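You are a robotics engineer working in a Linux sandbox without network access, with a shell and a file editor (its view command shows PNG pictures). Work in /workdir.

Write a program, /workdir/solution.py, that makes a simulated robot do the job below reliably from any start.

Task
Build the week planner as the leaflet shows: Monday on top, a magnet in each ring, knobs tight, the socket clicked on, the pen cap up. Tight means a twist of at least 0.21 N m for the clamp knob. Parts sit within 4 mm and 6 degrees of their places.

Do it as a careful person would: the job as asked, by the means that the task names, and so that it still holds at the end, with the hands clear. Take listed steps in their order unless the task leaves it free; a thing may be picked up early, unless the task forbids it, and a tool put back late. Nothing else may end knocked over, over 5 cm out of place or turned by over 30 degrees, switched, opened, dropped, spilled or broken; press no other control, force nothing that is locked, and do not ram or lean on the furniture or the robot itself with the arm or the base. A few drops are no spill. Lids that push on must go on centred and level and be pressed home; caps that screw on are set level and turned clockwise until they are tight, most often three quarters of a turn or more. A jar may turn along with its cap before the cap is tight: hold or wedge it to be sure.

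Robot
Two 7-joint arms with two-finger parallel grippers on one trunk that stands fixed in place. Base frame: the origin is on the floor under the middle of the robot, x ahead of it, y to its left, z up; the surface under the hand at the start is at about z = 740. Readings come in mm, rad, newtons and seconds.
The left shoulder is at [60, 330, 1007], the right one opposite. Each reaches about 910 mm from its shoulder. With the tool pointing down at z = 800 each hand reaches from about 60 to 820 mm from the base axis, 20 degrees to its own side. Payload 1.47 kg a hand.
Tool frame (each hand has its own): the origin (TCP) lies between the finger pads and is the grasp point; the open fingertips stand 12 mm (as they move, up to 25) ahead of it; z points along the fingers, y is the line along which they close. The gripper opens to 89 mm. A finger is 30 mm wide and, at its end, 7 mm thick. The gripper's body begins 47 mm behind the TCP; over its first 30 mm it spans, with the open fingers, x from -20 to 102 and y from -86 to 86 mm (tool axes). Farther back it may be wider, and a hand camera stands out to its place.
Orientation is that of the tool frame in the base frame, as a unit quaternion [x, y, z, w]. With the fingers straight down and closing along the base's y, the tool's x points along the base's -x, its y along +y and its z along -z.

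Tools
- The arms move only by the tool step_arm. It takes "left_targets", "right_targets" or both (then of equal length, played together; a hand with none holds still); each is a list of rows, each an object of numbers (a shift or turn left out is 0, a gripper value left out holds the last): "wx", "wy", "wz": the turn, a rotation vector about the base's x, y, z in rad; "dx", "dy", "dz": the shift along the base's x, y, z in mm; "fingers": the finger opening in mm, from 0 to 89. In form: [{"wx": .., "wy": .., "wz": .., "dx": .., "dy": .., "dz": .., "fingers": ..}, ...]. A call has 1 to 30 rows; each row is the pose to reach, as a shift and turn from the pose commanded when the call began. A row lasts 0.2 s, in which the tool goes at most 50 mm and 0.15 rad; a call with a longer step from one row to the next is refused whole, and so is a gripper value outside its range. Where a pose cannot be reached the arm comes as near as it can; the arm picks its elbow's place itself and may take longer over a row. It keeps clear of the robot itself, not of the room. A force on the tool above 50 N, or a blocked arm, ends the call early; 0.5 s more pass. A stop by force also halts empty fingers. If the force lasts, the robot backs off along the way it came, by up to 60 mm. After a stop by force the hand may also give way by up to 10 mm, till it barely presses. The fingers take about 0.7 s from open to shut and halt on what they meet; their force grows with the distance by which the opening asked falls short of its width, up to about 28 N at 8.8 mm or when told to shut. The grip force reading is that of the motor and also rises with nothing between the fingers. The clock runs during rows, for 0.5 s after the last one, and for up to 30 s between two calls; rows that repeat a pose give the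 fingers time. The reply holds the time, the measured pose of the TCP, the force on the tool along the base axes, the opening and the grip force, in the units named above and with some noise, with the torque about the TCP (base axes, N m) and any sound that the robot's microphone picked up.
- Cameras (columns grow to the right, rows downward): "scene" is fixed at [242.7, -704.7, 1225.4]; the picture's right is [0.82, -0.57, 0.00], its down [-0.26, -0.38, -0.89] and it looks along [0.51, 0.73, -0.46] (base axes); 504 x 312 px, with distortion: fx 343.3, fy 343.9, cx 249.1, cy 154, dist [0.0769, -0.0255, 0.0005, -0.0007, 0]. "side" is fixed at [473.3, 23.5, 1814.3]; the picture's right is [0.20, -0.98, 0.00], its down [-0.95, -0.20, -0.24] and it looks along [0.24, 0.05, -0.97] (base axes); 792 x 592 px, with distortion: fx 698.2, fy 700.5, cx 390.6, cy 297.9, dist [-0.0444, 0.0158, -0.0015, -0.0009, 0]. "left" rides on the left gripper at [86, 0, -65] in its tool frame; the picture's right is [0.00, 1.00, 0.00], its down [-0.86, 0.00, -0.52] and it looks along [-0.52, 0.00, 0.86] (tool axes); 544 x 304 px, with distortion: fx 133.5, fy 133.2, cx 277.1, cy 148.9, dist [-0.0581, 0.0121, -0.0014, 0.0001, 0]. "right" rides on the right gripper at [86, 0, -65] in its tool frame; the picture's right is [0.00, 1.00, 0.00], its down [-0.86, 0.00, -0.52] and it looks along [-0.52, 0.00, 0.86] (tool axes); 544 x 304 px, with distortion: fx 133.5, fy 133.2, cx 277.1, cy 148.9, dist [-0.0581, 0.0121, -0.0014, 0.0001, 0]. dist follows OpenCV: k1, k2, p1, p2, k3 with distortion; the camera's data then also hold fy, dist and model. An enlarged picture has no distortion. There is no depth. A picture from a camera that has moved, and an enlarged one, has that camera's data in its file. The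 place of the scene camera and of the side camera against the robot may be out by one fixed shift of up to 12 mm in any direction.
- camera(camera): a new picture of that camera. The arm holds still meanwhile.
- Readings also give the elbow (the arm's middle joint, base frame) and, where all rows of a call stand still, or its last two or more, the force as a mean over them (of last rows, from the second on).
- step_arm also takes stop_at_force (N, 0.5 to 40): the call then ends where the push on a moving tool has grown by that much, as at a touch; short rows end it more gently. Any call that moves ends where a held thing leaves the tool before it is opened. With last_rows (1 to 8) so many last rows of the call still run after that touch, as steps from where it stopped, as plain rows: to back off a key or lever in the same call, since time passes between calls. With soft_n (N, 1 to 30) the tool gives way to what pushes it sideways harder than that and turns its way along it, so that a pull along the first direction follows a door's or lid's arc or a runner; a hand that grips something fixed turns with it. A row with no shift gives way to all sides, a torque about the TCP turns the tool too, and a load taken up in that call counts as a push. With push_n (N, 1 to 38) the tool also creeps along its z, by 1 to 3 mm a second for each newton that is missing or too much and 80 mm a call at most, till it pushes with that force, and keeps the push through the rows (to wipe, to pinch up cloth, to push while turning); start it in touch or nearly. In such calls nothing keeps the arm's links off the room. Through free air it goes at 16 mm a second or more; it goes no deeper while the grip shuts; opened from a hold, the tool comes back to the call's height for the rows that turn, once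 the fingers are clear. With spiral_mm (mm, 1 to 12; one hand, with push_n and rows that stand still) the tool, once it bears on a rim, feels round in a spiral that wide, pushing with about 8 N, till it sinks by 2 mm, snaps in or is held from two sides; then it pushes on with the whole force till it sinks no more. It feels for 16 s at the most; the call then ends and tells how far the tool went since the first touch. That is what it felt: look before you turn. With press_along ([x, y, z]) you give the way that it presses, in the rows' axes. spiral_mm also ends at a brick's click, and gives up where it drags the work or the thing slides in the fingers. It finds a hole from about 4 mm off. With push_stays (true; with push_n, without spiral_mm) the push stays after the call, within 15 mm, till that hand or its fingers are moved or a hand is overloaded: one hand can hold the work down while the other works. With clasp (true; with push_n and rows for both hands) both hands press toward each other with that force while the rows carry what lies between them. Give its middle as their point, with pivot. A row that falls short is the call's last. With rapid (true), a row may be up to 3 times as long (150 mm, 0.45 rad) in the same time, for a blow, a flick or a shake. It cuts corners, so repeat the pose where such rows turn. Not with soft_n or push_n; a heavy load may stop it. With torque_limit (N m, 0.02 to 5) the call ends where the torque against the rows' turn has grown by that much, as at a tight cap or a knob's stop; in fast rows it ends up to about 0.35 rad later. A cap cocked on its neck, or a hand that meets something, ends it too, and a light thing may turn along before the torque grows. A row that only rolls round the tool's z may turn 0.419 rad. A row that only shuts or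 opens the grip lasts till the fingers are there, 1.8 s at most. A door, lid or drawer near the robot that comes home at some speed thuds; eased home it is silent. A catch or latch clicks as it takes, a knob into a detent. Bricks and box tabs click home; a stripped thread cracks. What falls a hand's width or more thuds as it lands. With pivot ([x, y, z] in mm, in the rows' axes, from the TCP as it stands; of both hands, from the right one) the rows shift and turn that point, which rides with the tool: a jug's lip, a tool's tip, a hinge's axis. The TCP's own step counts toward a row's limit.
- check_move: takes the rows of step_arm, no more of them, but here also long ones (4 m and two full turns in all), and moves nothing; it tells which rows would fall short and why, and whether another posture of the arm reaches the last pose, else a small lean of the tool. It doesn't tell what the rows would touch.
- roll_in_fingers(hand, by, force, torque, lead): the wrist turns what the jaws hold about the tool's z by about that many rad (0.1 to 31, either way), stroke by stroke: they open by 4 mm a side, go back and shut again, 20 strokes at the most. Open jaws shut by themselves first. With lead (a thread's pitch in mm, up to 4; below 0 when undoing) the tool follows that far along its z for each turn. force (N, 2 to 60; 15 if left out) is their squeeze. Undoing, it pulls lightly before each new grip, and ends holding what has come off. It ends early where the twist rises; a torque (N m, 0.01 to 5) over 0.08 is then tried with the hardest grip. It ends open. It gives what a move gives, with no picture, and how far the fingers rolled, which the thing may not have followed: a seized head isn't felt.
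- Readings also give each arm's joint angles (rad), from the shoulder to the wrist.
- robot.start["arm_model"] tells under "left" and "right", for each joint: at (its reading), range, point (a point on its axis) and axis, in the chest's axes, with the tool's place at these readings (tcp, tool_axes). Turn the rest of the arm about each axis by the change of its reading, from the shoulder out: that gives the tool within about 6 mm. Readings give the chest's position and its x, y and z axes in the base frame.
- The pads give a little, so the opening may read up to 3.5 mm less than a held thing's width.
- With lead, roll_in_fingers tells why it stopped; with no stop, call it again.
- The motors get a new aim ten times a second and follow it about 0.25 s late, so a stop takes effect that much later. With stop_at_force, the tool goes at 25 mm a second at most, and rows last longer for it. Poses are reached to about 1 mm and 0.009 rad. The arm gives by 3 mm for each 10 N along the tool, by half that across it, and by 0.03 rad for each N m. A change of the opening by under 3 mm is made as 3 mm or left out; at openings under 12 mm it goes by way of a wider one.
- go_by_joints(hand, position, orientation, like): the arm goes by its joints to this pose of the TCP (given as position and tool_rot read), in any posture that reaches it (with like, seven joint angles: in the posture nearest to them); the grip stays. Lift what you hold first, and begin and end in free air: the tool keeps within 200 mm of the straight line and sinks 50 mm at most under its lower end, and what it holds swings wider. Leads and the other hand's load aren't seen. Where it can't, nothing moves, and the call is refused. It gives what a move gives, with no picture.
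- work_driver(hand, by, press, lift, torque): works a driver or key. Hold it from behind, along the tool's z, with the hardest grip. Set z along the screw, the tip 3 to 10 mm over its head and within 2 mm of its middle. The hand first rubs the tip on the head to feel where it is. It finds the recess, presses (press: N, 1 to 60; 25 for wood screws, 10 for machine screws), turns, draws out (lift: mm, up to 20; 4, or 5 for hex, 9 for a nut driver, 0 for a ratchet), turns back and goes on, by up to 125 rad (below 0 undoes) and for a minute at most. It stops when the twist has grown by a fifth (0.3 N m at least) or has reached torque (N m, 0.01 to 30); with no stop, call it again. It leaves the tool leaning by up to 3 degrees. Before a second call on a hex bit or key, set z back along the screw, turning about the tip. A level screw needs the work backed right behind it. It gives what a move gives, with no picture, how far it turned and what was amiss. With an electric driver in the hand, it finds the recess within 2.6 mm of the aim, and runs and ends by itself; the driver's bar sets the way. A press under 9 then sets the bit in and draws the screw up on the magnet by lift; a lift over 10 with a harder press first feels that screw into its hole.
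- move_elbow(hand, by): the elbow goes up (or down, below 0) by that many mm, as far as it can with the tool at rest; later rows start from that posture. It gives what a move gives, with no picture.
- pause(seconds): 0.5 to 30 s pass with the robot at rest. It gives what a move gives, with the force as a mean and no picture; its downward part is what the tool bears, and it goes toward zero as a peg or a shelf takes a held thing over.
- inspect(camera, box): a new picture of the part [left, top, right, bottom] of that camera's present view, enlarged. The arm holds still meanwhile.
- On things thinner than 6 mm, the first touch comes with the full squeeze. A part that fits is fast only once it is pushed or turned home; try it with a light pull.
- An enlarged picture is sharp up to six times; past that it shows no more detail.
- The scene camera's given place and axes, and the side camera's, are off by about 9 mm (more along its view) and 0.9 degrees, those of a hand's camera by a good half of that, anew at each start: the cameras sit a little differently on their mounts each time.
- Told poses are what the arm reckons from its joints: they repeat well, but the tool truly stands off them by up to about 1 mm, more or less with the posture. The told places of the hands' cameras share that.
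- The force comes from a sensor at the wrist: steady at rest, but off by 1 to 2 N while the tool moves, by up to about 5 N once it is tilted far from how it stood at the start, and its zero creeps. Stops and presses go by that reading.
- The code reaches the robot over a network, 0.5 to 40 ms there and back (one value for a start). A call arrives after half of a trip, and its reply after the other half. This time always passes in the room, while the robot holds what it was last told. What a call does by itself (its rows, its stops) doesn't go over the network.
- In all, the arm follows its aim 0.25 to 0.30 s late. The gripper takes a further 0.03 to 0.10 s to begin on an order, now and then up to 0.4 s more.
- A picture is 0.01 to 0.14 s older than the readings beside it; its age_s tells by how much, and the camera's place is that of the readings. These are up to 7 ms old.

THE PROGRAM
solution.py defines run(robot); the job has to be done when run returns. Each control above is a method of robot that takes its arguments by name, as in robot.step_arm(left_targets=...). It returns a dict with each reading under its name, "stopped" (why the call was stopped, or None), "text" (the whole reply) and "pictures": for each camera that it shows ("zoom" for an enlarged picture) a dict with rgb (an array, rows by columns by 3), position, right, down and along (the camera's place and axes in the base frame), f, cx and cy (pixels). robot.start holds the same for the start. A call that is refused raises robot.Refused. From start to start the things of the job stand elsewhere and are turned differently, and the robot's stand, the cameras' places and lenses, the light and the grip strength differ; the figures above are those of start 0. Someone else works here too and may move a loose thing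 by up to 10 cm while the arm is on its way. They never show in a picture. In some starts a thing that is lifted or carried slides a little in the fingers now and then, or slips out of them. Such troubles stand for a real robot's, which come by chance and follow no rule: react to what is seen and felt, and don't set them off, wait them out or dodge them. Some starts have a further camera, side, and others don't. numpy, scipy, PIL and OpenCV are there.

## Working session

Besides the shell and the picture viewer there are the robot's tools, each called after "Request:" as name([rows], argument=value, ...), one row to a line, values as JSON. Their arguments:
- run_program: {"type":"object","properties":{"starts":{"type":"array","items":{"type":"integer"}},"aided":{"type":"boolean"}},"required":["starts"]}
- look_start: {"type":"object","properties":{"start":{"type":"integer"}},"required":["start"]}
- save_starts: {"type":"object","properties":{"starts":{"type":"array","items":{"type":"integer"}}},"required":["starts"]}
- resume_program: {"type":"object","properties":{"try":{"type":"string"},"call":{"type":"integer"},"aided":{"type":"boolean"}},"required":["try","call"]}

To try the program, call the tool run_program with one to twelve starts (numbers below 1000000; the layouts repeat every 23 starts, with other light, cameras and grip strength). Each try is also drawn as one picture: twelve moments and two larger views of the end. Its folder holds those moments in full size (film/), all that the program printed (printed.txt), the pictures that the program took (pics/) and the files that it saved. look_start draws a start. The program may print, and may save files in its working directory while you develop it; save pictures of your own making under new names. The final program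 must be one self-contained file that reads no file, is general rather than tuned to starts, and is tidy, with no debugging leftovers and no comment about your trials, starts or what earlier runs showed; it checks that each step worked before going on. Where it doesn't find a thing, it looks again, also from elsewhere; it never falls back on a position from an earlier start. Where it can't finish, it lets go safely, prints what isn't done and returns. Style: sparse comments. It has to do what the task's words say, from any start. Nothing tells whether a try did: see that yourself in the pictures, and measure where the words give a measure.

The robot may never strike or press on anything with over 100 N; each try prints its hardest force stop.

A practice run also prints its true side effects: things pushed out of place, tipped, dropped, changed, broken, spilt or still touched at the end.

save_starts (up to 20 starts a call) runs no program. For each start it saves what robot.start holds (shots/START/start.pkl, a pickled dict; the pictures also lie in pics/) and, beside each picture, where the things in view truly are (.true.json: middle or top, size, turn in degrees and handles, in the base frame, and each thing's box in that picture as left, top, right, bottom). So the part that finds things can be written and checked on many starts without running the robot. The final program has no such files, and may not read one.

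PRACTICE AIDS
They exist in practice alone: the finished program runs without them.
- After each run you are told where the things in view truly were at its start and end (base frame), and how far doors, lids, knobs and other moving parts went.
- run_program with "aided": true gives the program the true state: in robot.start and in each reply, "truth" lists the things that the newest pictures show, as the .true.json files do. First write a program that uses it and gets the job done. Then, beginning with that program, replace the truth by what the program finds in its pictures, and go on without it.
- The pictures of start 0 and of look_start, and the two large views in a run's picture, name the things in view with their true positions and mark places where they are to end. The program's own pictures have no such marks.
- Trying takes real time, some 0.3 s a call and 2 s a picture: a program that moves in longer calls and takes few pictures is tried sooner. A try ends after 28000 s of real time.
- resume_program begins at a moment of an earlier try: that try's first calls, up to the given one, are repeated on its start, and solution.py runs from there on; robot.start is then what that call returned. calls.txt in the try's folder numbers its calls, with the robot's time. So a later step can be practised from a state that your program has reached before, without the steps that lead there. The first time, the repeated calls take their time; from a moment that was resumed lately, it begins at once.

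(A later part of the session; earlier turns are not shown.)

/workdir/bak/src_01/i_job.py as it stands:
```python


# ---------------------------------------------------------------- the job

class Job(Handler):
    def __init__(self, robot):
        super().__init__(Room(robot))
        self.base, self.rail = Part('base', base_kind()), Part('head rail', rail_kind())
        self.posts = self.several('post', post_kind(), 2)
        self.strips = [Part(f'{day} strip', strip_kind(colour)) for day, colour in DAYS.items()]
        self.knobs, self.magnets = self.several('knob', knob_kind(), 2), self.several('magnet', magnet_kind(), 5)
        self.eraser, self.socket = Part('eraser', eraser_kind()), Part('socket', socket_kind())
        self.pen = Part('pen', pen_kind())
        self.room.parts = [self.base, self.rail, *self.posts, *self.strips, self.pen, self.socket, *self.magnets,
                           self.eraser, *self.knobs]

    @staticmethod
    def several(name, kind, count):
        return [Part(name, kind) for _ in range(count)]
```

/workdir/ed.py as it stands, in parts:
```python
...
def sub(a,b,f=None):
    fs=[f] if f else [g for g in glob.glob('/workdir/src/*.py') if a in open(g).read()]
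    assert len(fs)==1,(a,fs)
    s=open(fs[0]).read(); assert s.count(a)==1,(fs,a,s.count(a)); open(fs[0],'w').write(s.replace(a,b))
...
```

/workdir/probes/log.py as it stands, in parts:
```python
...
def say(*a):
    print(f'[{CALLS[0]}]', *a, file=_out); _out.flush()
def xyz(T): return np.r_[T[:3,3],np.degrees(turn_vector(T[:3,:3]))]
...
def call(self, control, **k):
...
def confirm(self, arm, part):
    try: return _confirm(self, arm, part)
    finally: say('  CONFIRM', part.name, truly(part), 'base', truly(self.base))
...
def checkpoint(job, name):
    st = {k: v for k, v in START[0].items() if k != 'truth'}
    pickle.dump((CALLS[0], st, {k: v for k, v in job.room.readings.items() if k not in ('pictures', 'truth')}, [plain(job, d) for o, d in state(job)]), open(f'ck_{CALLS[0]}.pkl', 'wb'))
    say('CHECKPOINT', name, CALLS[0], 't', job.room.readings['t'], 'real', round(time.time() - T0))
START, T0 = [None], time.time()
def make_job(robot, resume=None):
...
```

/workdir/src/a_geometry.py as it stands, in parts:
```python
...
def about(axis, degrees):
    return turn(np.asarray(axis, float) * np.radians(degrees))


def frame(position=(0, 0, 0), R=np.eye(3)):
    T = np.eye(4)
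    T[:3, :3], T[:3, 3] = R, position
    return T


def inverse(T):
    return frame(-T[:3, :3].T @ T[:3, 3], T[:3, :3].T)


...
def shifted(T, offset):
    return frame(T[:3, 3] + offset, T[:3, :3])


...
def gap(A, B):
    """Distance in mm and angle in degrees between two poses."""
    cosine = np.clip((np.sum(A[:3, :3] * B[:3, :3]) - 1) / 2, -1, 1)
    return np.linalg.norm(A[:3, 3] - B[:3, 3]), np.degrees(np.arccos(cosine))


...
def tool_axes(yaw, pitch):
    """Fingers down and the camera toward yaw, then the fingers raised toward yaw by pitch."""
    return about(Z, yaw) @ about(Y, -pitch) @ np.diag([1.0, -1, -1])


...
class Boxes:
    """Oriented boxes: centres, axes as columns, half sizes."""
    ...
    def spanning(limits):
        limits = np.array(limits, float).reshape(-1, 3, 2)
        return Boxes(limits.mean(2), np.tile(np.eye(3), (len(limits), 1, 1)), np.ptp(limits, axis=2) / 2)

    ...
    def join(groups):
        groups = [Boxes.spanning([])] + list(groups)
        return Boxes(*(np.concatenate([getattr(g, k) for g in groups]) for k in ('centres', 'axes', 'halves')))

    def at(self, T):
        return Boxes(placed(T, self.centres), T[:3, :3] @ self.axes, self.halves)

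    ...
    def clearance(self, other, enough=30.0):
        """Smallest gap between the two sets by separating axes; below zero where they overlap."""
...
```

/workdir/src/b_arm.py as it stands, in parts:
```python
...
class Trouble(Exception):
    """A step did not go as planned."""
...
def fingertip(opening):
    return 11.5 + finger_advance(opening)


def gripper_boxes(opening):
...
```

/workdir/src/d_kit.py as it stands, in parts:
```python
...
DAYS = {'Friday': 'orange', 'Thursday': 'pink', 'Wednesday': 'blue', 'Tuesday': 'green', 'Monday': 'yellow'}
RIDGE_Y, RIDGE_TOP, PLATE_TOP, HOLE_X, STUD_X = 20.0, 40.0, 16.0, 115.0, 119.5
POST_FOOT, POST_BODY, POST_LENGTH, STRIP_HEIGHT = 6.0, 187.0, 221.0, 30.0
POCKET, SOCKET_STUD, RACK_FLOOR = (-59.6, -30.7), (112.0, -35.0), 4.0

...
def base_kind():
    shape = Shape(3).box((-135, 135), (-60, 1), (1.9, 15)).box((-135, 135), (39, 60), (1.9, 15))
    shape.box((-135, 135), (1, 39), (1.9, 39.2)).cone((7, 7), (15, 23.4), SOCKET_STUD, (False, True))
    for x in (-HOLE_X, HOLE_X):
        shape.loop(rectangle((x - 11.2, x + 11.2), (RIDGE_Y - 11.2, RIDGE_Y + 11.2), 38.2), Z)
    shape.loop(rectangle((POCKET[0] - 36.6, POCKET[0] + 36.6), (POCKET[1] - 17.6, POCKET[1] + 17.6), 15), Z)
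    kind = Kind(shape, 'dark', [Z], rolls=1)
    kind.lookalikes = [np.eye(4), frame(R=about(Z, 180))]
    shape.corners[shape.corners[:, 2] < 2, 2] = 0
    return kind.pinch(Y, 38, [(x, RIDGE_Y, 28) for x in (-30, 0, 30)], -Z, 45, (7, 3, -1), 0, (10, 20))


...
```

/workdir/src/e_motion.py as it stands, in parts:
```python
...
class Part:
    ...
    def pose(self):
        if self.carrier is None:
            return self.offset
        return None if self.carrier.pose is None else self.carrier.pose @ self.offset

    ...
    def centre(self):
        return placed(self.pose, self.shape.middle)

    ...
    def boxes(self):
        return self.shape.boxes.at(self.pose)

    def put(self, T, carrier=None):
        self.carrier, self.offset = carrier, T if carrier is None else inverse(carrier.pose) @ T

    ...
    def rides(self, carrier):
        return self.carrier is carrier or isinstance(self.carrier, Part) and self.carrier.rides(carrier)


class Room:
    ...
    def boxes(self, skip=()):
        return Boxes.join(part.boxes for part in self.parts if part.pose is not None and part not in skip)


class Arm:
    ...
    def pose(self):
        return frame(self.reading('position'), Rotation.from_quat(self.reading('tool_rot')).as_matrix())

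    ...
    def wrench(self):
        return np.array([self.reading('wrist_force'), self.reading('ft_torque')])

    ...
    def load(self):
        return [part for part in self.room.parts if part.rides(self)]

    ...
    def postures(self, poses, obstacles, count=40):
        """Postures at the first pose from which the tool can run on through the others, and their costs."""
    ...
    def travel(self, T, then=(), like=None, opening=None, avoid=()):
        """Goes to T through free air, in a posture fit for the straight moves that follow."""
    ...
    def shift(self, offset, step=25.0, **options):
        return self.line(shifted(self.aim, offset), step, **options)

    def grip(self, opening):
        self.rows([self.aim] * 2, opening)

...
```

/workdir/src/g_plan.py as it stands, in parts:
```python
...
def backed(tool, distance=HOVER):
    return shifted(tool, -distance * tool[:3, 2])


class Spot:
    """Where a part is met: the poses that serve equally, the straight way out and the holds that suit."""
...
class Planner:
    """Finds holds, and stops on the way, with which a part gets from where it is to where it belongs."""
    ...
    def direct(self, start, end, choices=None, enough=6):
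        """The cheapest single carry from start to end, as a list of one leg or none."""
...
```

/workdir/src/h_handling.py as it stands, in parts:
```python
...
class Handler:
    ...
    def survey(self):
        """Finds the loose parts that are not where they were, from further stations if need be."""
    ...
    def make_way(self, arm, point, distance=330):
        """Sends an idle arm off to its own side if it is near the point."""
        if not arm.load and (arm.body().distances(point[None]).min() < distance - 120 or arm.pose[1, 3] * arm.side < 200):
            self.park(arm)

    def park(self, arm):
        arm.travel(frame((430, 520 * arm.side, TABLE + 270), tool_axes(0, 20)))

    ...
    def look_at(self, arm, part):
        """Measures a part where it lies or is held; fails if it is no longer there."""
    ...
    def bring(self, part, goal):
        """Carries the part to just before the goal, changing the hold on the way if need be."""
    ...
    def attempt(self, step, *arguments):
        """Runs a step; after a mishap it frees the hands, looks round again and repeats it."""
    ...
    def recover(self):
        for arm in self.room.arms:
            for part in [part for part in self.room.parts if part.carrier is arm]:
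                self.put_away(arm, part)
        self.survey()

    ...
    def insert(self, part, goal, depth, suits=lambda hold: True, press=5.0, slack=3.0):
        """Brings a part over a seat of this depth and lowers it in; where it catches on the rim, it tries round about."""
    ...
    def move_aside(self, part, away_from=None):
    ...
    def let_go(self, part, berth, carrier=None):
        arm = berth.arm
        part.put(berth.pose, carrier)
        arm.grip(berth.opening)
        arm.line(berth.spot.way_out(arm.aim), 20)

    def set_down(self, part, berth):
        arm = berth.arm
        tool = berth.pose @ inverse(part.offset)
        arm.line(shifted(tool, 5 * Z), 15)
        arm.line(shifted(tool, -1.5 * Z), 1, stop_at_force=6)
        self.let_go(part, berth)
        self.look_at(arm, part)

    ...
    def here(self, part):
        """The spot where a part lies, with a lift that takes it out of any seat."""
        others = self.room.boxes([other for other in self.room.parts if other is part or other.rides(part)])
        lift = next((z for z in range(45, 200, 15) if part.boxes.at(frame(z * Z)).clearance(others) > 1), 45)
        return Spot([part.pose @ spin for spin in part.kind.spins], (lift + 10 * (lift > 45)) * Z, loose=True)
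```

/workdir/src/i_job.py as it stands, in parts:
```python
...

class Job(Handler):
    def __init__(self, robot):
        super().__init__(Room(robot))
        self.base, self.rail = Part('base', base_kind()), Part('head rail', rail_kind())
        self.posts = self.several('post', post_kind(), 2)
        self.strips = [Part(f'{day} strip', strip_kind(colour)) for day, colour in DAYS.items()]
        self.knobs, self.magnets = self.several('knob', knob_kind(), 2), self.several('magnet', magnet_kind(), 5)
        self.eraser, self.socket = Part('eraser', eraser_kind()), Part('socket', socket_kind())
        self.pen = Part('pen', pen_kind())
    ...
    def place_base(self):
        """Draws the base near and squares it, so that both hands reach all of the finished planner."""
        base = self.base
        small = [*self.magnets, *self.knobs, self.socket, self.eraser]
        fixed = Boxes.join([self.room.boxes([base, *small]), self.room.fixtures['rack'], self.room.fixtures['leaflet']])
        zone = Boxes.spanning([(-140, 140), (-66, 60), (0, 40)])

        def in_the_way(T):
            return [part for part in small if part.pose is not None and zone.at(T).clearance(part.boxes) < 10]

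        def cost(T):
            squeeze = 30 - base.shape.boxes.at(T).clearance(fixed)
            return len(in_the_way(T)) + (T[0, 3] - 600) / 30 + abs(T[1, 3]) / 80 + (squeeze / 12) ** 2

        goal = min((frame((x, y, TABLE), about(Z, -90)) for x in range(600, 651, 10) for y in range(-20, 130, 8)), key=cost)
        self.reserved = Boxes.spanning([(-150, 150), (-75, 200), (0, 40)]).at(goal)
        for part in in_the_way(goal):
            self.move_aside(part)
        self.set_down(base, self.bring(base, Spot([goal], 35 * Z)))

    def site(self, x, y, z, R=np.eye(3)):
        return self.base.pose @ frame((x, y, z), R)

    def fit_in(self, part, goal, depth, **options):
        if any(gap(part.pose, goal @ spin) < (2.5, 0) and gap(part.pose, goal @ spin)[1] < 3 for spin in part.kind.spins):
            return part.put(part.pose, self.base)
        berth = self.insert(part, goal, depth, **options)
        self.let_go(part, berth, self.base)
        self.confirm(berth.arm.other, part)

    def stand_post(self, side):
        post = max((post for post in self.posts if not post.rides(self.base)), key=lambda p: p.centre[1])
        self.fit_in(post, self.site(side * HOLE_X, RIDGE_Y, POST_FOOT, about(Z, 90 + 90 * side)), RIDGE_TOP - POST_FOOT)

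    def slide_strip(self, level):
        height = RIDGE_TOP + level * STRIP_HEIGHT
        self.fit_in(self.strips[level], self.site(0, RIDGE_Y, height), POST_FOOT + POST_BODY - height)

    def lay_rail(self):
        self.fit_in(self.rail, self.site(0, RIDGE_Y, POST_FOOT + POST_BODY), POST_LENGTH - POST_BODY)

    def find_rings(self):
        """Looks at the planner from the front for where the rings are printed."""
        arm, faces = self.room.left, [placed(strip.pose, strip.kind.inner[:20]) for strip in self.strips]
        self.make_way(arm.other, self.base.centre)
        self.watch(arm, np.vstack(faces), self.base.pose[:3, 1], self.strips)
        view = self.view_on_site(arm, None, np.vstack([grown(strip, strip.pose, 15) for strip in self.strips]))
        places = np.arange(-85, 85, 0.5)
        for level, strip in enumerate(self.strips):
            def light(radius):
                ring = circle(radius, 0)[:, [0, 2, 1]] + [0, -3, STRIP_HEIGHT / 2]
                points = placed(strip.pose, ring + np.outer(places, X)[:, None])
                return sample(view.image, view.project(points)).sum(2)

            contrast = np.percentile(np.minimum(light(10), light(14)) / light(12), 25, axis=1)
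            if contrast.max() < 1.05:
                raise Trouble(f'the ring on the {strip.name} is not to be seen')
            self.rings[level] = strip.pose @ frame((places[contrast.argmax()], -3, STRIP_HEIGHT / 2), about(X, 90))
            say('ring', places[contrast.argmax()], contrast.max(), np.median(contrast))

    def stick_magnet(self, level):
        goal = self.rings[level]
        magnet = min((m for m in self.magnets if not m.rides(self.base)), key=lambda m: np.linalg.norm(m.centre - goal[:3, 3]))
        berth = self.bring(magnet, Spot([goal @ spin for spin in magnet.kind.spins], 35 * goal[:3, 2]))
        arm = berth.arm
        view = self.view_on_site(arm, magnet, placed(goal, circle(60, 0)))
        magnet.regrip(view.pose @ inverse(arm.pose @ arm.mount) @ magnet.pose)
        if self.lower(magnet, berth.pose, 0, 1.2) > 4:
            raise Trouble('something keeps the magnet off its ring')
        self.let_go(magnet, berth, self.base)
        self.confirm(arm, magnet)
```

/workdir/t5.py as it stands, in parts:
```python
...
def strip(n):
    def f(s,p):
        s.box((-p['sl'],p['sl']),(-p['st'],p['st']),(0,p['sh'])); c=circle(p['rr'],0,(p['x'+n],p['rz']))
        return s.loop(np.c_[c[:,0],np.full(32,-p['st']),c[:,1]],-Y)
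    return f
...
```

```bash
cd /workdir && cp -r src bak/src_03 && cat probes/log.py cfg.py build.sh last.sh ed.py && ls runs | tail -8
```

```text
import pickle, os, time, traceback
LOG = []
_out = open('dev.txt', 'w')
np.set_printoptions(suppress=True, linewidth=200, precision=2, legacy='1.25')
CALLS = [0]
def say(*a):
    print(f'[{CALLS[0]}]', *a, file=_out); _out.flush()
def xyz(T): return np.r_[T[:3,3],np.degrees(turn_vector(T[:3,:3]))]
_call = Room.call
def call(self, control, **k):
    try: r = _call(self, control, **k)
    except Trouble as e:
        say('REFUSED', control, {a: np.round(b, 2) for a, b in k.items() if a in ('position', 'like')}, self.readings.get(k.get('hand', 'left') + '_joint angles'), str(e)[:200]); CALLS[0] += 1; raise
    CALLS[0] += 1
    if r.get('truth') and control == 'inspect': TRUTH['things'] = r['truth']['things'] if isinstance(r['truth'], dict) else r['truth']
    extra = [l for l in r['text'].split('\n') if not l.startswith(('t:', 'left_', 'right_', 'chest', 'left joints', 'right joints')) and 'joints allow' not in l] if control not in ('inspect', 'camera') else []
    if (r.get('stopped') or extra) and not (len(extra) == 1 and 'as much as was asked' in extra[0]): say('  ~', control, ' | '.join(extra).replace('the force on the tool changed by as much as was asked; the commanded pose now lies on the row\'s line, as far along as the tool got', 'TOUCH')[:300])
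    return r
Room.call = call
_picture = Arm.picture
def picture(self, points=None, least=91):
    v = _picture(self, points, least); v.index = len(LOG)
    LOG.append(dict(rgb=v.rgb, f=v.f, cx=v.centre[0], cy=v.centre[1], pose=v.pose, tool=self.pose, hand=self.hand, w=self.width, tag=TAG[0], mount=self.mount, white=self.white, call=CALLS[0], fits=[], view=v))
    return v
Arm.picture = picture
_sighting = Sighting.__init__
def sighting(self, kind, guess, views, sigma, *a, **k):
    _sighting(self, kind, guess, views, sigma, *a, **k)
    if not QUIET[0]:
        name = NAMES.get(id(kind))
        for v in views: LOG[v.index]['fits'].append((name, guess, self.pose, sigma, a))
        say('  see', name, [v.index for v in views], 'q %.2f n %d mm %.2f' % (self.quality, self.fit.count, self.mismatch), 'd', placed(self.pose, kind.shape.middle) - placed(guess, kind.shape.middle), np.degrees(turn_vector(self.pose[:3,:3] @ guess[:3,:3].T)))
Sighting.__init__ = sighting
QUIET, NAMES, TAG = [False], {}, ['']
_identify = Handler.identify
def identify(self, parts, former, views):
    QUIET[0] = True; t0 = time.time()
    lost = [p for p in parts if p.pose is None]
    try: return _identify(self, parts, former, views)
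    finally:
        QUIET[0] = False
        say('found', views[0].index, views[-1].index, round(time.time() - t0, 1), '; '.join(f'{p.name[:4]} ' + ('MISSING' if p.pose is None else str(p.centre.round().astype(int))) for p in lost))
Handler.identify = identify
_gone = Handler.gone
def gone(self, part, views):
    QUIET[0] = True
    try: return _gone(self, part, views)
    finally: QUIET[0] = False
Handler.gone = gone
def traced(cls, name, show):
    f = getattr(cls, name)
    def g(self, *a, **k):
        t0 = time.time(); r = f(self, *a, **k); say(name, show(self, r, *a), '%.1fs' % (time.time() - t0)); return r
    setattr(cls, name, g)
def pose_words(T):
    z = T[:3, 2]; return f'{T[:3,3].round().astype(int)} z{z.round(2)} x{T[:3,0].round(1)}'
def leg_words(legs): return ' + '.join(f'{l.take.arm.hand} c{l.cost:.1f} h{l.take.hold.tool[:3,3].round()} o{l.take.opening} {pose_words(l.take.pose @ l.take.grasp)} -> {pose_words(l.leave.pose @ l.leave.grasp)}' for l in legs) or 'NONE'
traced(Planner, 'relay', lambda s, r, *a: s.part.name + ' ' + leg_words(r)); traced(Planner, 'handover', lambda s, r, *a: s.part.name + ' ' + leg_words(r))
_take = Handler.take
def take(self, part, leg):
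    say('TAKE', part.name, leg_words([leg])); _take(self, part, leg); say('  held', leg.take.arm.width, truly(part))
Handler.take = take
TRUTH = {}
def truly(part):
    word = part.name.split()[-1]
    things = [t for t in TRUTH.get('things', []) if word in t['name']]
    if not things or part.pose is None: return ''
    mid = np.array([0, 0, 20.]) if word == 'base' else part.shape.middle
    c = placed(part.pose, mid); t = min(things, key=lambda t: np.linalg.norm(t['centre'] - c))
    return f"true{(t['centre'] - c).round(1)} y{t['yaw']:.0f} t{t['tilt']}"
_lower = Handler.lower
def lower(part, goal, *a, **k):
    arm = part.carrier; _line = arm.line; rec = []
    def line(T, *a, **k):
        s = _line(T, *a, **k); rec.append((xyz(inverse(goal) @ part.pose), arm.wrench)); return s
    arm.line = line
    try: return _lower(part, goal, *a, **k)
    finally:
        del arm.line
        rest = rec[2][1]; W = np.array([(w - rest).ravel() for _, w in rec[2:]])
        say('  lower end', rec[-1][0].round(1), 'F', W[-1].round(1), 'steps', len(rec), 'maxlat %.1f maxT %.2f' % (np.abs(W[:, :2]).max(), np.abs(W[:, 3:]).max()), 'Fz', ' '.join('%.0f:%.0f' % (p[2], (w[0] - rest[0]) @ goal[:3, 2]) for p, w in rec[3:] if abs((w[0] - rest[0]) @ goal[:3, 2]) > 1))
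Handler.lower = staticmethod(lower)
_line_up = Handler.line_up
def line_up(self, part, seat):
    r = _line_up(self, part, seat); say('  lined', r, truly(part), 'base', truly(self.base)); return r
Handler.line_up = line_up
_confirm = Handler.confirm
def confirm(self, arm, part):
    try: return _confirm(self, arm, part)
    finally: say('  CONFIRM', part.name, truly(part), 'base', truly(self.base))
Handler.confirm = confirm
_fit = Fit.__init__
def fit(self, shots, guess, sigma, *a, **k):
    _fit(self, shots, guess, sigma, *a, **k)
    if shots[0][0].spacing == 2.5:
        v = shots[0][1]; c = k.get('pivot'); c = guess[:3, 3] if c is None else c
        LOG[v.index]['built'] = (vars(shots[0][0]), self.pose)
        say('  site', v.index, 'q %.2f n %d' % (self.score, self.count), 'd', placed(self.pose @ inverse(guess), c) - c, np.degrees(turn_vector(self.pose[:3,:3] @ guess[:3,:3].T)), 'eye', v.eye.round())
Fit.__init__ = fit
_trouble = Trouble.__init__
def trouble(self, *a): _trouble(self, *a); say('TROUBLE', str(self)[:150])
Trouble.__init__ = trouble
def save():
    for p in LOG: v = p.pop('view'); p['blockers'] = vars(v.blockers); p['pose2'] = v.pose
    for p in LOG:
        if 'built' in p: p['built'] = ({k: v for k, v in p['built'][0].items() if k not in ('boxes', 'rows')}, p['built'][1])
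    pickle.dump(LOG, open('log.pkl', 'wb'))
def cube(c, r): return np.array(c) + r * np.array(list(itertools.product((-1, 1), repeat=3)))
def plain(job, v):
    if isinstance(v, Part): return ('@part', job.room.parts.index(v))
    if isinstance(v, Arm): return ('@arm', v.hand)
    if isinstance(v, Boxes): return ('@boxes', vars(v))
    if isinstance(v, Hold): return ('@hold', vars(v))
    if isinstance(v, dict): return {k: plain(job, x) for k, x in v.items()}
    if isinstance(v, list): return [plain(job, x) for x in v]
    return v
def live(job, v):
    if isinstance(v, tuple) and len(v) == 2 and isinstance(v[0], str) and v[0][0] == '@':
        return job.room.parts[v[1]] if v[0] == '@part' else getattr(job.room, v[1]) if v[0] == '@arm' else Hold(**v[1]) if v[0] == '@hold' else Boxes(**v[1])
    if isinstance(v, dict): return {k: live(job, x) for k, x in v.items()}
    if isinstance(v, list): return [live(job, x) for x in v]
    return v
def state(job):
    drop = ('room', 'robot', 'kind', 'shape', 'chain', 'lens', 'readings', 'arms', 'steps')
    return [(o, {k: v for k, v in vars(o).items() if k not in drop}) for o in [job, job.room, *job.room.arms, *job.room.parts]]
def checkpoint(job, name):
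    st = {k: v for k, v in START[0].items() if k != 'truth'}
    pickle.dump((CALLS[0], st, {k: v for k, v in job.room.readings.items() if k not in ('pictures', 'truth')}, [plain(job, d) for o, d in state(job)]), open(f'ck_{CALLS[0]}.pkl', 'wb'))
    say('CHECKPOINT', name, CALLS[0], 't', job.room.readings['t'], 'real', round(time.time() - T0))
START, T0 = [None], time.time()
def make_job(robot, resume=None):
    if resume:
        CALLS[0], st, readings, states = pickle.load(open(f'/workdir/runs/{resume[0]}/ck_{resume[1]}.pkl', 'rb'))
        class Shim:
            start = st
            def __getattr__(s, n): return getattr(robot, n)
        job = Job(Shim()); START[0] = st
        job.room.readings.update(readings); job.room.readings.update(robot.start)
        for (o, _), d in zip(state(job), states): vars(o).update(live(job, d))
    else:
        job = Job(robot); START[0] = robot.start
    NAMES.update({id(p.kind): i for i, p in enumerate(job.room.parts)}); NAMES.update({id(p.kind): p.name.split()[-1] if 'strip' not in p.name else p.kind.colour for p in job.room.parts})
    return job
def run(robot):
    try: main(robot)
    except Exception: say('CRASH', ' | '.join(l.strip() for l in traceback.format_exc().split('\n') if '~~' not in l and '^^' not in l)[-700:]); print('crash')
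    finally: save()
import sys, json
a=sys.argv[1:]; res=None
if a[0][0]=='@': r,c=a[0][1:].split(':'); res=[r,int(c)]; a=a[1:]
json.dump(dict(resume=res,steps=a),open('/workdir/cfg.json','w'))
#!/bin/bash
# usage: build.sh [extra dev files...]
cd /workdir
cat src/*.py "$@" > solution.py
python3 -c "import ast;ast.parse(open('solution.py').read())" && wc -l solution.py
#!/bin/bash
# last.sh [width] [from-regex] [run index from end] : dev log of the newest run
d=$(ls -d /workdir/runs/* | tail -${3:-1} | head -1); echo $d; grep -v 'identify\|\] handover\|\] relay' $d/dev.txt | awk "/${2:-.}/{f=1} f" | sed 's/  */ /g; s/\[ /[/g; s/ \]/]/g; s/-0\.\([] ]\)/0\1/g; s/\([0-9]\)\.\([] ]\)/\1\2/g' | cut -c1-${1:-200}
import glob
def sub(a,b,f=None):
    fs=[f] if f else [g for g in glob.glob('/workdir/src/*.py') if a in open(g).read()]
    assert len(fs)==1,(a,fs)
    s=open(fs[0]).read(); assert s.count(a)==1,(fs,a,s.count(a)); open(fs[0],'w').write(s.replace(a,b))
def span(a,b,new):
    """replace from the start of a up to the start of b (b=None: end of file)"""
    fs=[g for g in glob.glob('/workdir/src/*.py') if a in open(g).read()]; assert len(fs)==1,(a,fs)
    s=open(fs[0]).read(); assert s.count(a)==1,(a,s.count(a)); i=s.index(a); j=len(s) if b is None else s.index(b,i+1); open(fs[0],'w').write(s[:i]+new+s[j:])
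020_start1
021_start0
022_start0
023_start0
024_start0
025_start0
026_start2
027_start9
```

View /workdir/start0/pics/000_side.png

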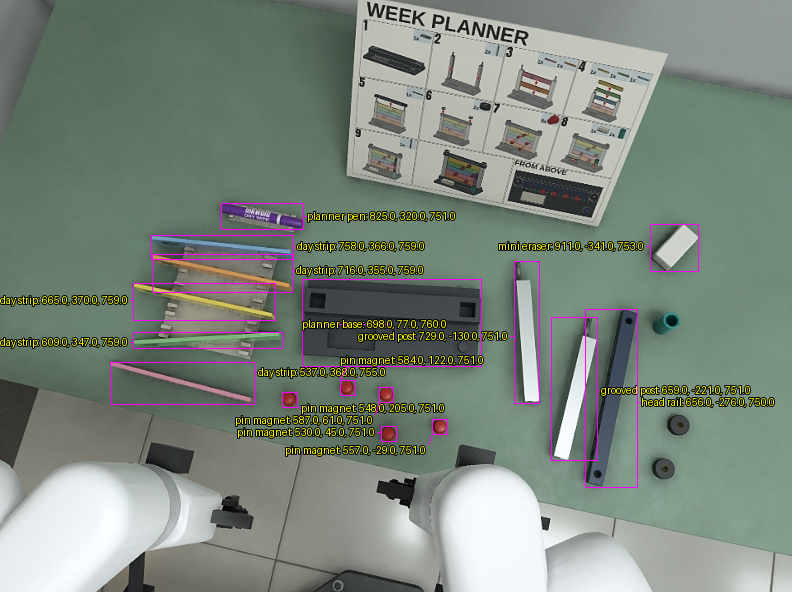

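```bash
cd /workdir && cat > tmp/e1.py <<'EOF'
import sys; sys.path.insert(0,'/workdir')
from ed import *
sub("-Z, 45, (7, 3, -1), 0, (10, 20))", "-Z, 45, (7, 3, -1))")
sub("POCKET, SOCKET_STUD, RACK_FLOOR = (-59.6, -30.7), (112.0, -35.0), 4.0",
    "RAIL_TOP, POCKET_FLOOR, SOCKET_TOP, PEN_FLOOR, RACK_FLOOR = 213.0, 8.0, 64.0, 25.0, 4.0\nPOCKET, SOCKET_STUD = (-59.6, -30.7), (112.0, -35.0)")
sub("""        for part in in_the_way(goal):
            self.move_aside(part)
        self.set_down(base, self.bring(base, Spot([goal], 35 * Z)))
""", """        for part in in_the_way(goal):
            self.move_aside(part)
        spot = Spot([goal], 35 * Z)
        if not Planner(self.room, base).direct(self.here(base), spot):
            ways = [(base.centre[0] - 690) * np.array([-1, slope, 0]) for slope in (0, -0.2, 0.2, -0.4, 0.4)]
            way = max(ways, key=lambda way: min(base.boxes.at(frame(s * way)).clearance(fixed, 20) for s in (0.3, 0.6, 1)))
            self.reserved = Boxes.join([self.reserved, zone.at(base.pose)])
            for part in in_the_way(shifted(base.pose, way)):
                self.move_aside(part)
            self.rake(way)
        self.set_down(base, self.bring(base, spot))

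    def rake(self, way):
        \"\"\"Drags the base nearer with the fingertips hooked behind its ridge.\"\"\"
        base, opening = self.base, 60
        for pitch, arm in itertools.product((30, 40, 50), self.room.arms):
            R, behind = tool_axes(90, pitch), 45 + 13 * np.tan(np.radians(pitch))
            hook = frame((0, behind, RIDGE_TOP - 13) - R @ (-16, 0, fingertip(opening)), R)
            tool, obstacles = base.pose @ hook, arm.obstacles()
            poses = [shifted(tool, 50 * Z), tool, shifted(tool, way)]
            if gripper_boxes(opening).at(tool).clearance(obstacles) > 2 and len(arm.postures(poses, obstacles)[1]):
                self.make_way(arm.other, base.centre)
                arm.travel(poses[0], poses[1:], opening=opening)
                self.look_at(arm, base)
                if not arm.line(base.pose @ hook, 5, stop_at_force=6):
                    arm.shift(way, 8, stop_at_force=20)
                arm.shift(5 * base.pose[:3, 1])
                arm.shift(50 * Z)
                base.put(shifted(base.pose, way))
                return self.survey()
        raise Trouble('the base is out of reach')
""")
sub("""        if any(gap(part.pose, goal @ spin) < (2.5, 0) and gap(part.pose, goal @ spin)[1] < 3 for spin in part.kind.spins):
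""", """        if any(max(gap(part.pose, goal @ spin)) < 3 for spin in part.kind.spins):
""")
sub("""    def find_rings(self):""", """    def screw_knob(self, side):
        goal = self.site(side * STUD_X, RIDGE_Y, RAIL_TOP)
        knob = self.nearest(self.knobs, goal)
        berth = self.insert(knob, goal, POST_FOOT + POST_LENGTH - RAIL_TOP, lambda hold: hold.tool[2, 2] < -0.999, slack=20)
        arm = berth.arm
        self.park(arm.other)
        for i in range(5):
            r = self.room.call('roll_in_fingers', hand=arm.hand, by=20, torque=0.3, lead=1.25)
            say(xyz(inverse(goal) @ arm.pose), arm.wrench.ravel(), arm.width, arm.joints)
            if 'tight' in r['text'] or 'twist' in r['text']: break
        arm.aim = arm.pose
        self.let_go(knob, berth, self.base)
        self.confirm(arm, knob)

    def nearest(self, parts, goal):
        return min((part for part in parts if not part.rides(self.base)), key=lambda part: np.linalg.norm(part.centre - goal[:3, 3]))

    def find_rings(self):""")
sub("""        magnet = min((m for m in self.magnets if not m.rides(self.base)), key=lambda m: np.linalg.norm(m.centre - goal[:3, 3]))
""", """        magnet = self.nearest(self.magnets, goal)
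""")
open('src/i_job.py','a').write('''
    def stow_eraser(self):
        self.fit_in(self.eraser, self.site(*POCKET, POCKET_FLOOR), PLATE_TOP - POCKET_FLOOR)

    def stand_socket(self):
        berth = self.insert(self.socket, self.site(*SOCKET_STUD, PLATE_TOP), 8, slack=6)
        self.let_go(self.socket, berth, self.base)

    def click_socket(self):
        """Presses the socket home with a fingertip on either side of its rim."""
        top, opening = self.site(*SOCKET_STUD, SOCKET_TOP), 15
        for pitch, yaw, arm in itertools.product((15, 25, 35), (90, -90), self.room.arms[::-1]):
            R = tool_axes(90, pitch) @ about(Z, yaw - 90)
            edge = np.array([-16 * np.sign(yaw), 0, fingertip(opening)])
            tool, obstacles = top @ frame(-R @ edge, R), arm.obstacles([self.socket])
            poses = [backed(shifted(tool, 15 * Z), 40), shifted(tool, 15 * Z), shifted(tool, -10 * Z)]
            if gripper_boxes(opening).at(tool).clearance(obstacles) > 8 and len(arm.postures(poses, obstacles)[1]):
                break
        else:
            raise Trouble('no hand can press on the socket')
        self.make_way(arm.other, top[:3, 3])
        arm.travel(poses[0], poses[1:], opening=opening)
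        arm.line(poses[1], 10)
        arm.shift(0 * Z)
        rest = arm.wrench
        arm.line(tool, 3, stop_at_force=4)
        for _ in range(20):
            force = (arm.wrench - rest)[0]
            say('press', pitch, yaw, arm.hand, (arm.pose - tool)[:3, 3], force, (arm.wrench - rest)[1])
            if force[2] > 39:
                break
            arm.shift(np.r_[0.15 * force[:2], -1.2])
        arm.line(poses[1], 5)
        arm.line(poses[0])
        arm.grip(60)
        self.confirm(arm, self.socket)

    def stand_pen(self):
        self.fit_in(self.pen, self.site(*SOCKET_STUD, PEN_FLOOR), SOCKET_TOP - PEN_FLOOR)

    def steps(self):
        yield 'finding the parts', self.start
        yield 'placing the base', self.place_base
        yield from ((f'the {name} post', self.stand_post, side) for name, side in SIDES)
        yield from ((f'the {day} strip', self.slide_strip, level) for level, day in enumerate(DAYS))
        yield 'the head rail', self.lay_rail
        yield from ((f'the {name} knob', self.screw_knob, side) for name, side in SIDES)
        yield 'finding the rings', self.find_rings
        yield from ((f'the {day} magnet', self.stick_magnet, level) for level, day in reversed(list(enumerate(DAYS))))
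        yield 'the eraser', self.stow_eraser
        yield 'standing the socket', self.stand_socket
        yield 'clicking the socket on', self.click_socket
        yield 'the pen', self.stand_pen
''')
sub("class Job(Handler):", "SIDES = (('left', -1), ('right', 1))\n\n\nclass Job(Handler):")
EOF
python3 tmp/e1.py
cat > probes/p18.py <<'EOF'
import json
def main(robot):
    cfg = json.load(open('/workdir/cfg.json'))
    job = make_job(robot, cfg.get('resume')); N = int(os.getcwd().split('start')[-1])
    def go(*ix):
        S = list(job.steps())
        for i in ix:
            name, step, *a = S[i]; say('STEP', i, name, 't', round(job.room.readings['t']), 'real', round(time.time() - T0))
            try: job.attempt(step, *a)
            except Exception:
                say('CRASH', ' | '.join(l.strip() for l in traceback.format_exc().split('\n') if '~~' not in l and '^^' not in l)[-400:]); job.recover()
            checkpoint(job, name)
    for line in cfg['steps']:
        try: exec(line, dict(globals(), job=job, N=N, go=go))
        except Exception:
            say('CRASH', ' | '.join(l.strip() for l in traceback.format_exc().split('\n') if '~~' not in l and '^^' not in l)[-400:]); job.recover()
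def ghost(job):
    job.room.fixtures['ghost'] = Boxes.spanning([(-110, 110), (17, 23), (40, 190)]).at(job.base.pose)
EOF
sed -i "s/    say('CHECKPOINT', name, CALLS\[0\].*/    pass/" probes/log.py
python3 cfg.py "go(*range(22))" "[job.park(a) for a in job.room.arms]"; ./build.sh probes/log.py probes/p18.py; grep -n "stand_post" -A3 src/i_job.py | head; cat bak/../cfg.json; grep -n "TAKE post" runs/026*/dev.txt | cut -c1-220
```

```text
2005 solution.py
83:    def stand_post(self, side):
84-        post = max((post for post in self.posts if not post.rides(self.base)), key=lambda p: p.centre[1])
85-        self.fit_in(post, self.site(side * HOLE_X, RIDGE_Y, POST_FOOT, about(Z, 90 + 90 * side)), RIDGE_TOP - POST_FOOT)
86-
--
184:        yield from ((f'the {name} post', self.stand_post, side) for name, side in SIDES)
185-        yield from ((f'the {day} strip', self.slide_strip, level) for level, day in enumerate(DAYS))
186-        yield 'the head rail', self.lay_rail
187-        yield from ((f'the {name} knob', self.screw_knob, side) for name, side in SIDES)
{"resume": null, "steps": ["go(*range(22))", "[job.park(a) for a in job.room.arms]"]}43:[187] TAKE post right c3.6 h[  0. -22.  79.] o42 [ 681 -162  773] z[ 0.26 -0.02 -0.97] x[ 1.  -0.1  0.3] -> [581 -29 929] z[-0.05  0.99  0.09] x[ 0.4  0.1 -0.9]
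51:[202] TAKE post left c4.0 h[  0.  17. 140.] o42 [599  29 891] z[ 0.05 -0.99 -0.09] x[ 0.4  0.1 -0.9] -> [ 741 -100  885] z[ 0.96 -0.12 -0.26] x[ 0.3 -0.   1. ]
66:[255] TAKE post right c5.9 h[  0. -17. 135.] o42 [ 708 -214  769] z[-0.  0. -1.] x[-1.  0.  0.] -> [768 128 881] z[ 0.99 -0.12 -0.  ] x[-0.  0. -1.]
```

```bash
cd /workdir && sed -i "s/SIDES = (('left', -1), ('right', 1))/SIDES = (('right', 1), ('left', -1))/" src/i_job.py && ./build.sh probes/log.py probes/p18.py
```

```text
2005 solution.py
```

Request:
run_program(starts=[0], aided=true)

```text
start 0: the program ran to its end; ended at 1789 s after 1309 calls; force stops 0; side effects: planner magnet on the floor; planner wed on the floor; planner tue on the floor; planner magnet on the floor; planner post is still touched; planner wiper is still touched; picture: runs/028_start0/film.png
truly, at the start (base frame, mm): planner base middle [698.0, 77.0, 760.0], turned -81.0 degrees; grooved post middle [729.0, -130.0, 751.0], turned -76.0 degrees; grooved post middle [659.0, -221.0, 751.0], turned -94.0 degrees; head rail middle [656.0, -276.0, 750.0], turned -3.0 degrees; day strip middle [716.0, 355.0, 759.0], turned -90.0 degrees; pin magnet middle [548.0, 205.0, 751.0], turned -91.0 degrees; day strip middle [537.0, 368.0, 755.0], turned -92.0 degrees; pin magnet middle [584.0, 122.0, 751.0], turned -78.0 degrees; day strip middle [758.0, 366.0, 759.0], turned -84.0 degrees; pin magnet middle [530.0, 45.0, 751.0], turned -82.0 degrees; day strip middle [609.0, 347.0, 759.0], turned -74.0 degrees; pin magnet middle [587.0, 61.0, 751.0], turned -53.0 degrees; day strip middle [665.0, 370.0, 759.0], turned -90.0 degrees; pin magnet middle [557.0, -29.0, 751.0], turned -122.0 degrees; planner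 pen middle [825.0, 320.0, 751.0], turned -180.0 degrees; mini eraser middle [911.0, -341.0, 753.0], turned -33.0 degrees
truly, at the end (base frame, mm): planner base middle [620.0, 37.0, 760.0], turned -89.0 degrees; grooved post middle [622.0, 52.0, 794.0], turned 39.0 degrees; grooved post middle [799.0, 196.0, 770.0], turned -141.0 degrees; head rail middle [766.0, 58.0, 793.0], turned 39.0 degrees; day strip middle [570.0, 60.0, 759.0], turned -81.0 degrees; pin magnet middle [364.0, 395.0, 18.0], turned 104.0 degrees; day strip middle [531.0, 114.0, 743.0], turned -92.0 degrees; pin magnet middle [522.0, -420.0, 752.0], turned 132.0 degrees; day strip middle [317.0, 329.0, 3.0], turned 169.0 degrees; pin magnet middle [673.0, 119.0, 798.0], turned -126.0 degrees; day strip middle [362.0, 395.0, 3.0], turned -169.0 degrees; pin magnet middle [216.0, 317.0, 12.0], turned -150.0 degrees; day strip middle [697.0, 140.0, 779.0], turned -134.0 degrees; pin magnet middle [581.0, -159.0, 752.0], turned 47.0 degrees; planner pen middle [825.0, 320.0, 751.0], turned -180.0 degrees; mini eraser middle [590.0, 101.0, 810.0], turned -92.0 degrees
crash
```

```bash
cd /workdir; ./last.sh 210 'STEP 9' | grep -v ' see \| site ' | head -70
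```

```text
/workdir/runs/028_start0
[517] STEP 9 the head rail t 581 real 502
[517] TAKE head rail right c4.9 h[6 0 33] o42 [651 -276 773] z[0.26 -0.01 -0.97] x[1 -0.1 0.3] -> [640 31 965] z[0 0.26 -0.97] x[0 1 0.3]
[532] held 22.0 true[-0.4 -0.3 0] y-3 t0
[534] ~ go_by_joints heard: thud | stopped (right hand): the held thing left the tool; the commanded pose is now the measured one
[534] TROUBLE the right arm was stopped on its way
[549] found 83 88 1.2 head [680 -175 751]
[549] TAKE head rail right c4.4 h[6 0 33] o42 [674 -177 774] z[0.24 0.09 -0.97] x[0.9 0.3 0.3] -> [640 31 965] z[0 0.26 -0.97] x[0 1 0.3]
[560] held 22.0 true[-0.3 -0.4 -0.6] y20 t0
[569] lined True true[-0.5 -0.9 1] y90 t0 base true[0.9 -0.9 0.4] y-90 t0
[592] lower end [-0.1 0.1 0.8 -0.2 0 0.1] F [-0.1 -0.5 5.3 -0.1 0.1 0] steps 23 maxlat 0.5 maxT 0.07 Fz 1:3 1:4 1:5
[595] CONFIRM head rail true[-0.3 0 1.5] y90 t0 base true[0.9 -0.9 0.4] y-90 t0
[595] STEP 10 the right knob t 668 real 568
[595] TAKE knob right c3.7 h[0 0 27] o50 [566 -369 767] z[0 0 -1] x[1 0 0] -> [641 -83 980] z[0 0 -1] x[0.3 -1 0]
[609] held 29.3 
[620] lined True base true[0.9 -0.9 0.4] y-90 t0
[647] lower end [-0.9 0.3 6.5 0.1 -0.1 0] F [-0.2 -0.3 4.3 0 0 0] steps 27 maxlat 0.8 maxT 0.20 Fz 7:3 7:4 7:3 7:4 7:3 7:4 6:3 6:4 6:3 6:4
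[652] ~ roll_in_fingers fingers rolled: 16.755 | strokes: 6
[652] [0.14 -1.01 31.79 -166.13 68.27 0.26] [-0.2 0 -0.3 -0.01 -0.03 -0.03] 44.1 [0.56 0.58 -0.24 1.21 0.13 1.36 2.68]
[653] ~ roll_in_fingers fingers rolled: 15.708 | strokes: 6
[653] [0.95 -0.41 28.69 -166.28 67.9 0.26] [0 0 -0.1 -0.01 -0.01 -0.03] 44.5 [0.59 0.58 -0.28 1.22 0.15 1.35 2.66]
[654] ~ roll_in_fingers fingers rolled: 5.096 | strokes: 4 | stopped: the twist at the wrist rose to the torque asked for
[654] [0.25 -0.1 27.19 -156.77 -87.52 0.05] [0 -0.1 0 0 -0.03 -0.03] 44.5 [0.4 0.57 0.01 1.22 0 1.34 0.95]
[657] CONFIRM knob base true[0.9 -0.9 0.4] y-90 t0
[657] STEP 11 the left knob t 889 real 826
[657] TAKE knob right c6.0 h[7 0 32] o50 [628 -381 772] z[0.25 -0.07 -0.97] x[0.9 -0.3 0.3] -> [539 254 771] z[0.13 0.22 -0.97] x[0.5 0.8 0.3]
[667] held 29.6 
[678] TAKE knob left c3.3 h[0 0 27] o50 [542 261 768] z[0 0 -1] x[0.5 0.9 0] -> [640 156 980] z[0 0 -1] x[0.3 -1 0]
[692] held 29.6 
[703] lined True base true[0.9 -0.9 0.4] y-90 t0
[718] lower end [-0.1 -0.1 5.3 0 0 0.1] F [-0.3 0.3 3.6 0 0 0] steps 15 maxlat 0.3 maxT 0.04 Fz 5:2 5:4
[724] ~ roll_in_fingers fingers rolled: 17.453 | strokes: 7
[724] [3.85 2.19 34.31 132.15 -121.47 -0.68] [0.6 -0.4 0.1 0.05 0.08 -0.01] 44.5 [0 0.52 0.41 1.33 -0.22 1.35 -2.63]
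[725] ~ roll_in_fingers fingers rolled: 15.882 | strokes: 6
[725] [4.85 0.89 33.01 120.69 -132.85 -0.69] [0.6 -0.4 -0.2 0.07 0.07 -0.02] 44.5 [-0.07 0.53 0.52 1.33 -0.27 1.35 -2.78]
[726] ~ roll_in_fingers fingers rolled: 4.032 | strokes: 4 | stopped: the twist at the wrist rose to the torque asked for
[726] [1.95 1.2 33.01 145.71 105.33 -1.31] [0.7 -0.4 -0.1 0.05 0.1 -0.02] 44.5 [0.24 0.49 0.08 1.33 -0.04 1.34 0]
[729] CONFIRM knob base true[0.9 -0.9 0.4] y-90 t0
[729] STEP 12 finding the rings t 1132 real 1092
[735] ring 34.5 1.3336978 0.9480078
[735] ring -36.5 1.3585327 0.9845023
[735] ring 71.5 1.4405593 0.9864626
[735] ring -0.5 1.4490398 0.98492
[735] ring 36.0 1.4717593 0.9518763
[735] STEP 13 the Monday magnet t 1141 real 1098
[735] TAKE magnet left c3.4 h[0 0 33] o36 [530 46 775] z[0 0 -1] x[-1 0 0] -> [604 1 915] z[1 0 0] x[0 0 -1]
[747] held 15.2 true[0 0.3 0.1] y-82 t0
[763] lower end [0 -0.2 -3.4 0.1 0.1 0.1] F [-1.4 -0.1 0.2 0 0 0] steps 11 maxlat 1.4 maxT 0.05 Fz -1:-1 -3:1
[766] CONFIRM magnet true[0.9 1.1 -0.6] y-90 t90 base true[0.9 -0.9 0.4] y-90 t0
[766] STEP 14 the Tuesday magnet t 1175 real 1138
[766] TAKE magnet left c3.0 h[0 0 33] o36 [548 205 775] z[0 0 -1] x[-1 -0.3 0] -> [604 37 885] z[1 0 0] x[0 1 -0.3]
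[776] held 14.8 true[-0.4 -0.2 -0.7] y-91 t0
[791] lower end [0.2 -0.3 -0.2 0 0.1 -0.1] F [-1.2 -0.4 0.1 0 0 0] steps 8 maxlat 1.2 maxT 0.02 Fz -0:1
[794] CONFIRM magnet true[1.1 0.6 -1.6] y-88 t90 base true[0.9 -0.9 0.4] y-90 t0
[794] STEP 15 the Wednesday magnet t 1203 real 1171
[794] TAKE magnet right c2.9 h[0 0 33] o36 [543 -160 774] z[0 0 -1] x[1 0.3 0] -> [604 -35 855] z[1 0 0] x[0 -1 0]
[807] held 15.2 true[0 0.3 -0.1] y-67 t0
[824] lower end [-0.2 0.6 -0.5 0.1 0.2 0] F [-2.4 1.1 1.8 0 0 0] steps 8 maxlat 2.4 maxT 0.06 Fz -1:2
[827] CONFIRM magnet true[0.8 -0.4 1.5] y-92 t90 base true[0.9 -0.9 0.4] y-90 t0
[827] STEP 16 the Thursday magnet t 1242 real 1220
[827] TAKE magnet right c3.3 h[3 0 33] o36 [699 -339 773] z[0.26 0 -0.97] x[1 0 0.3] -> [604 71 827] z[0.97 0.19 -0.18] x[-0.3 0.7 -0.7]
[838] held 15.2 true[0.6 0.4 0.3] y-107 t0
[855] lower end [-0.6 0.5 -0.5 0.2 0 0.1] F [-3.5 -0.2 0.6 0 0 -0.1] steps 9 maxlat 3.5 maxT 0.06 Fz -0:1 -1:4
[858] TROUBLE the magnet is not in its place
[858] CONFIRM magnet true[0.3 1.6 -3.6] y92 t91 base true[-0.1 -0.9 0.4] y-90 t0
[875] found 137 142 0.6 
[875] TAKE magnet left c2.8 h[0 0 33] o36 [604 73 825] z[1 0 0] x[0 -0.5 0.9] -> [604 73 825] z[1 0 0] x[0 -0.9 0.5]
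[889] held 15.2 true[4.5 6.4 -11.9] y78 t49
[890] ~ go_by_joints heard: thud
[891] ~ go_by_joints heard: thud, thud, thud, thud
```

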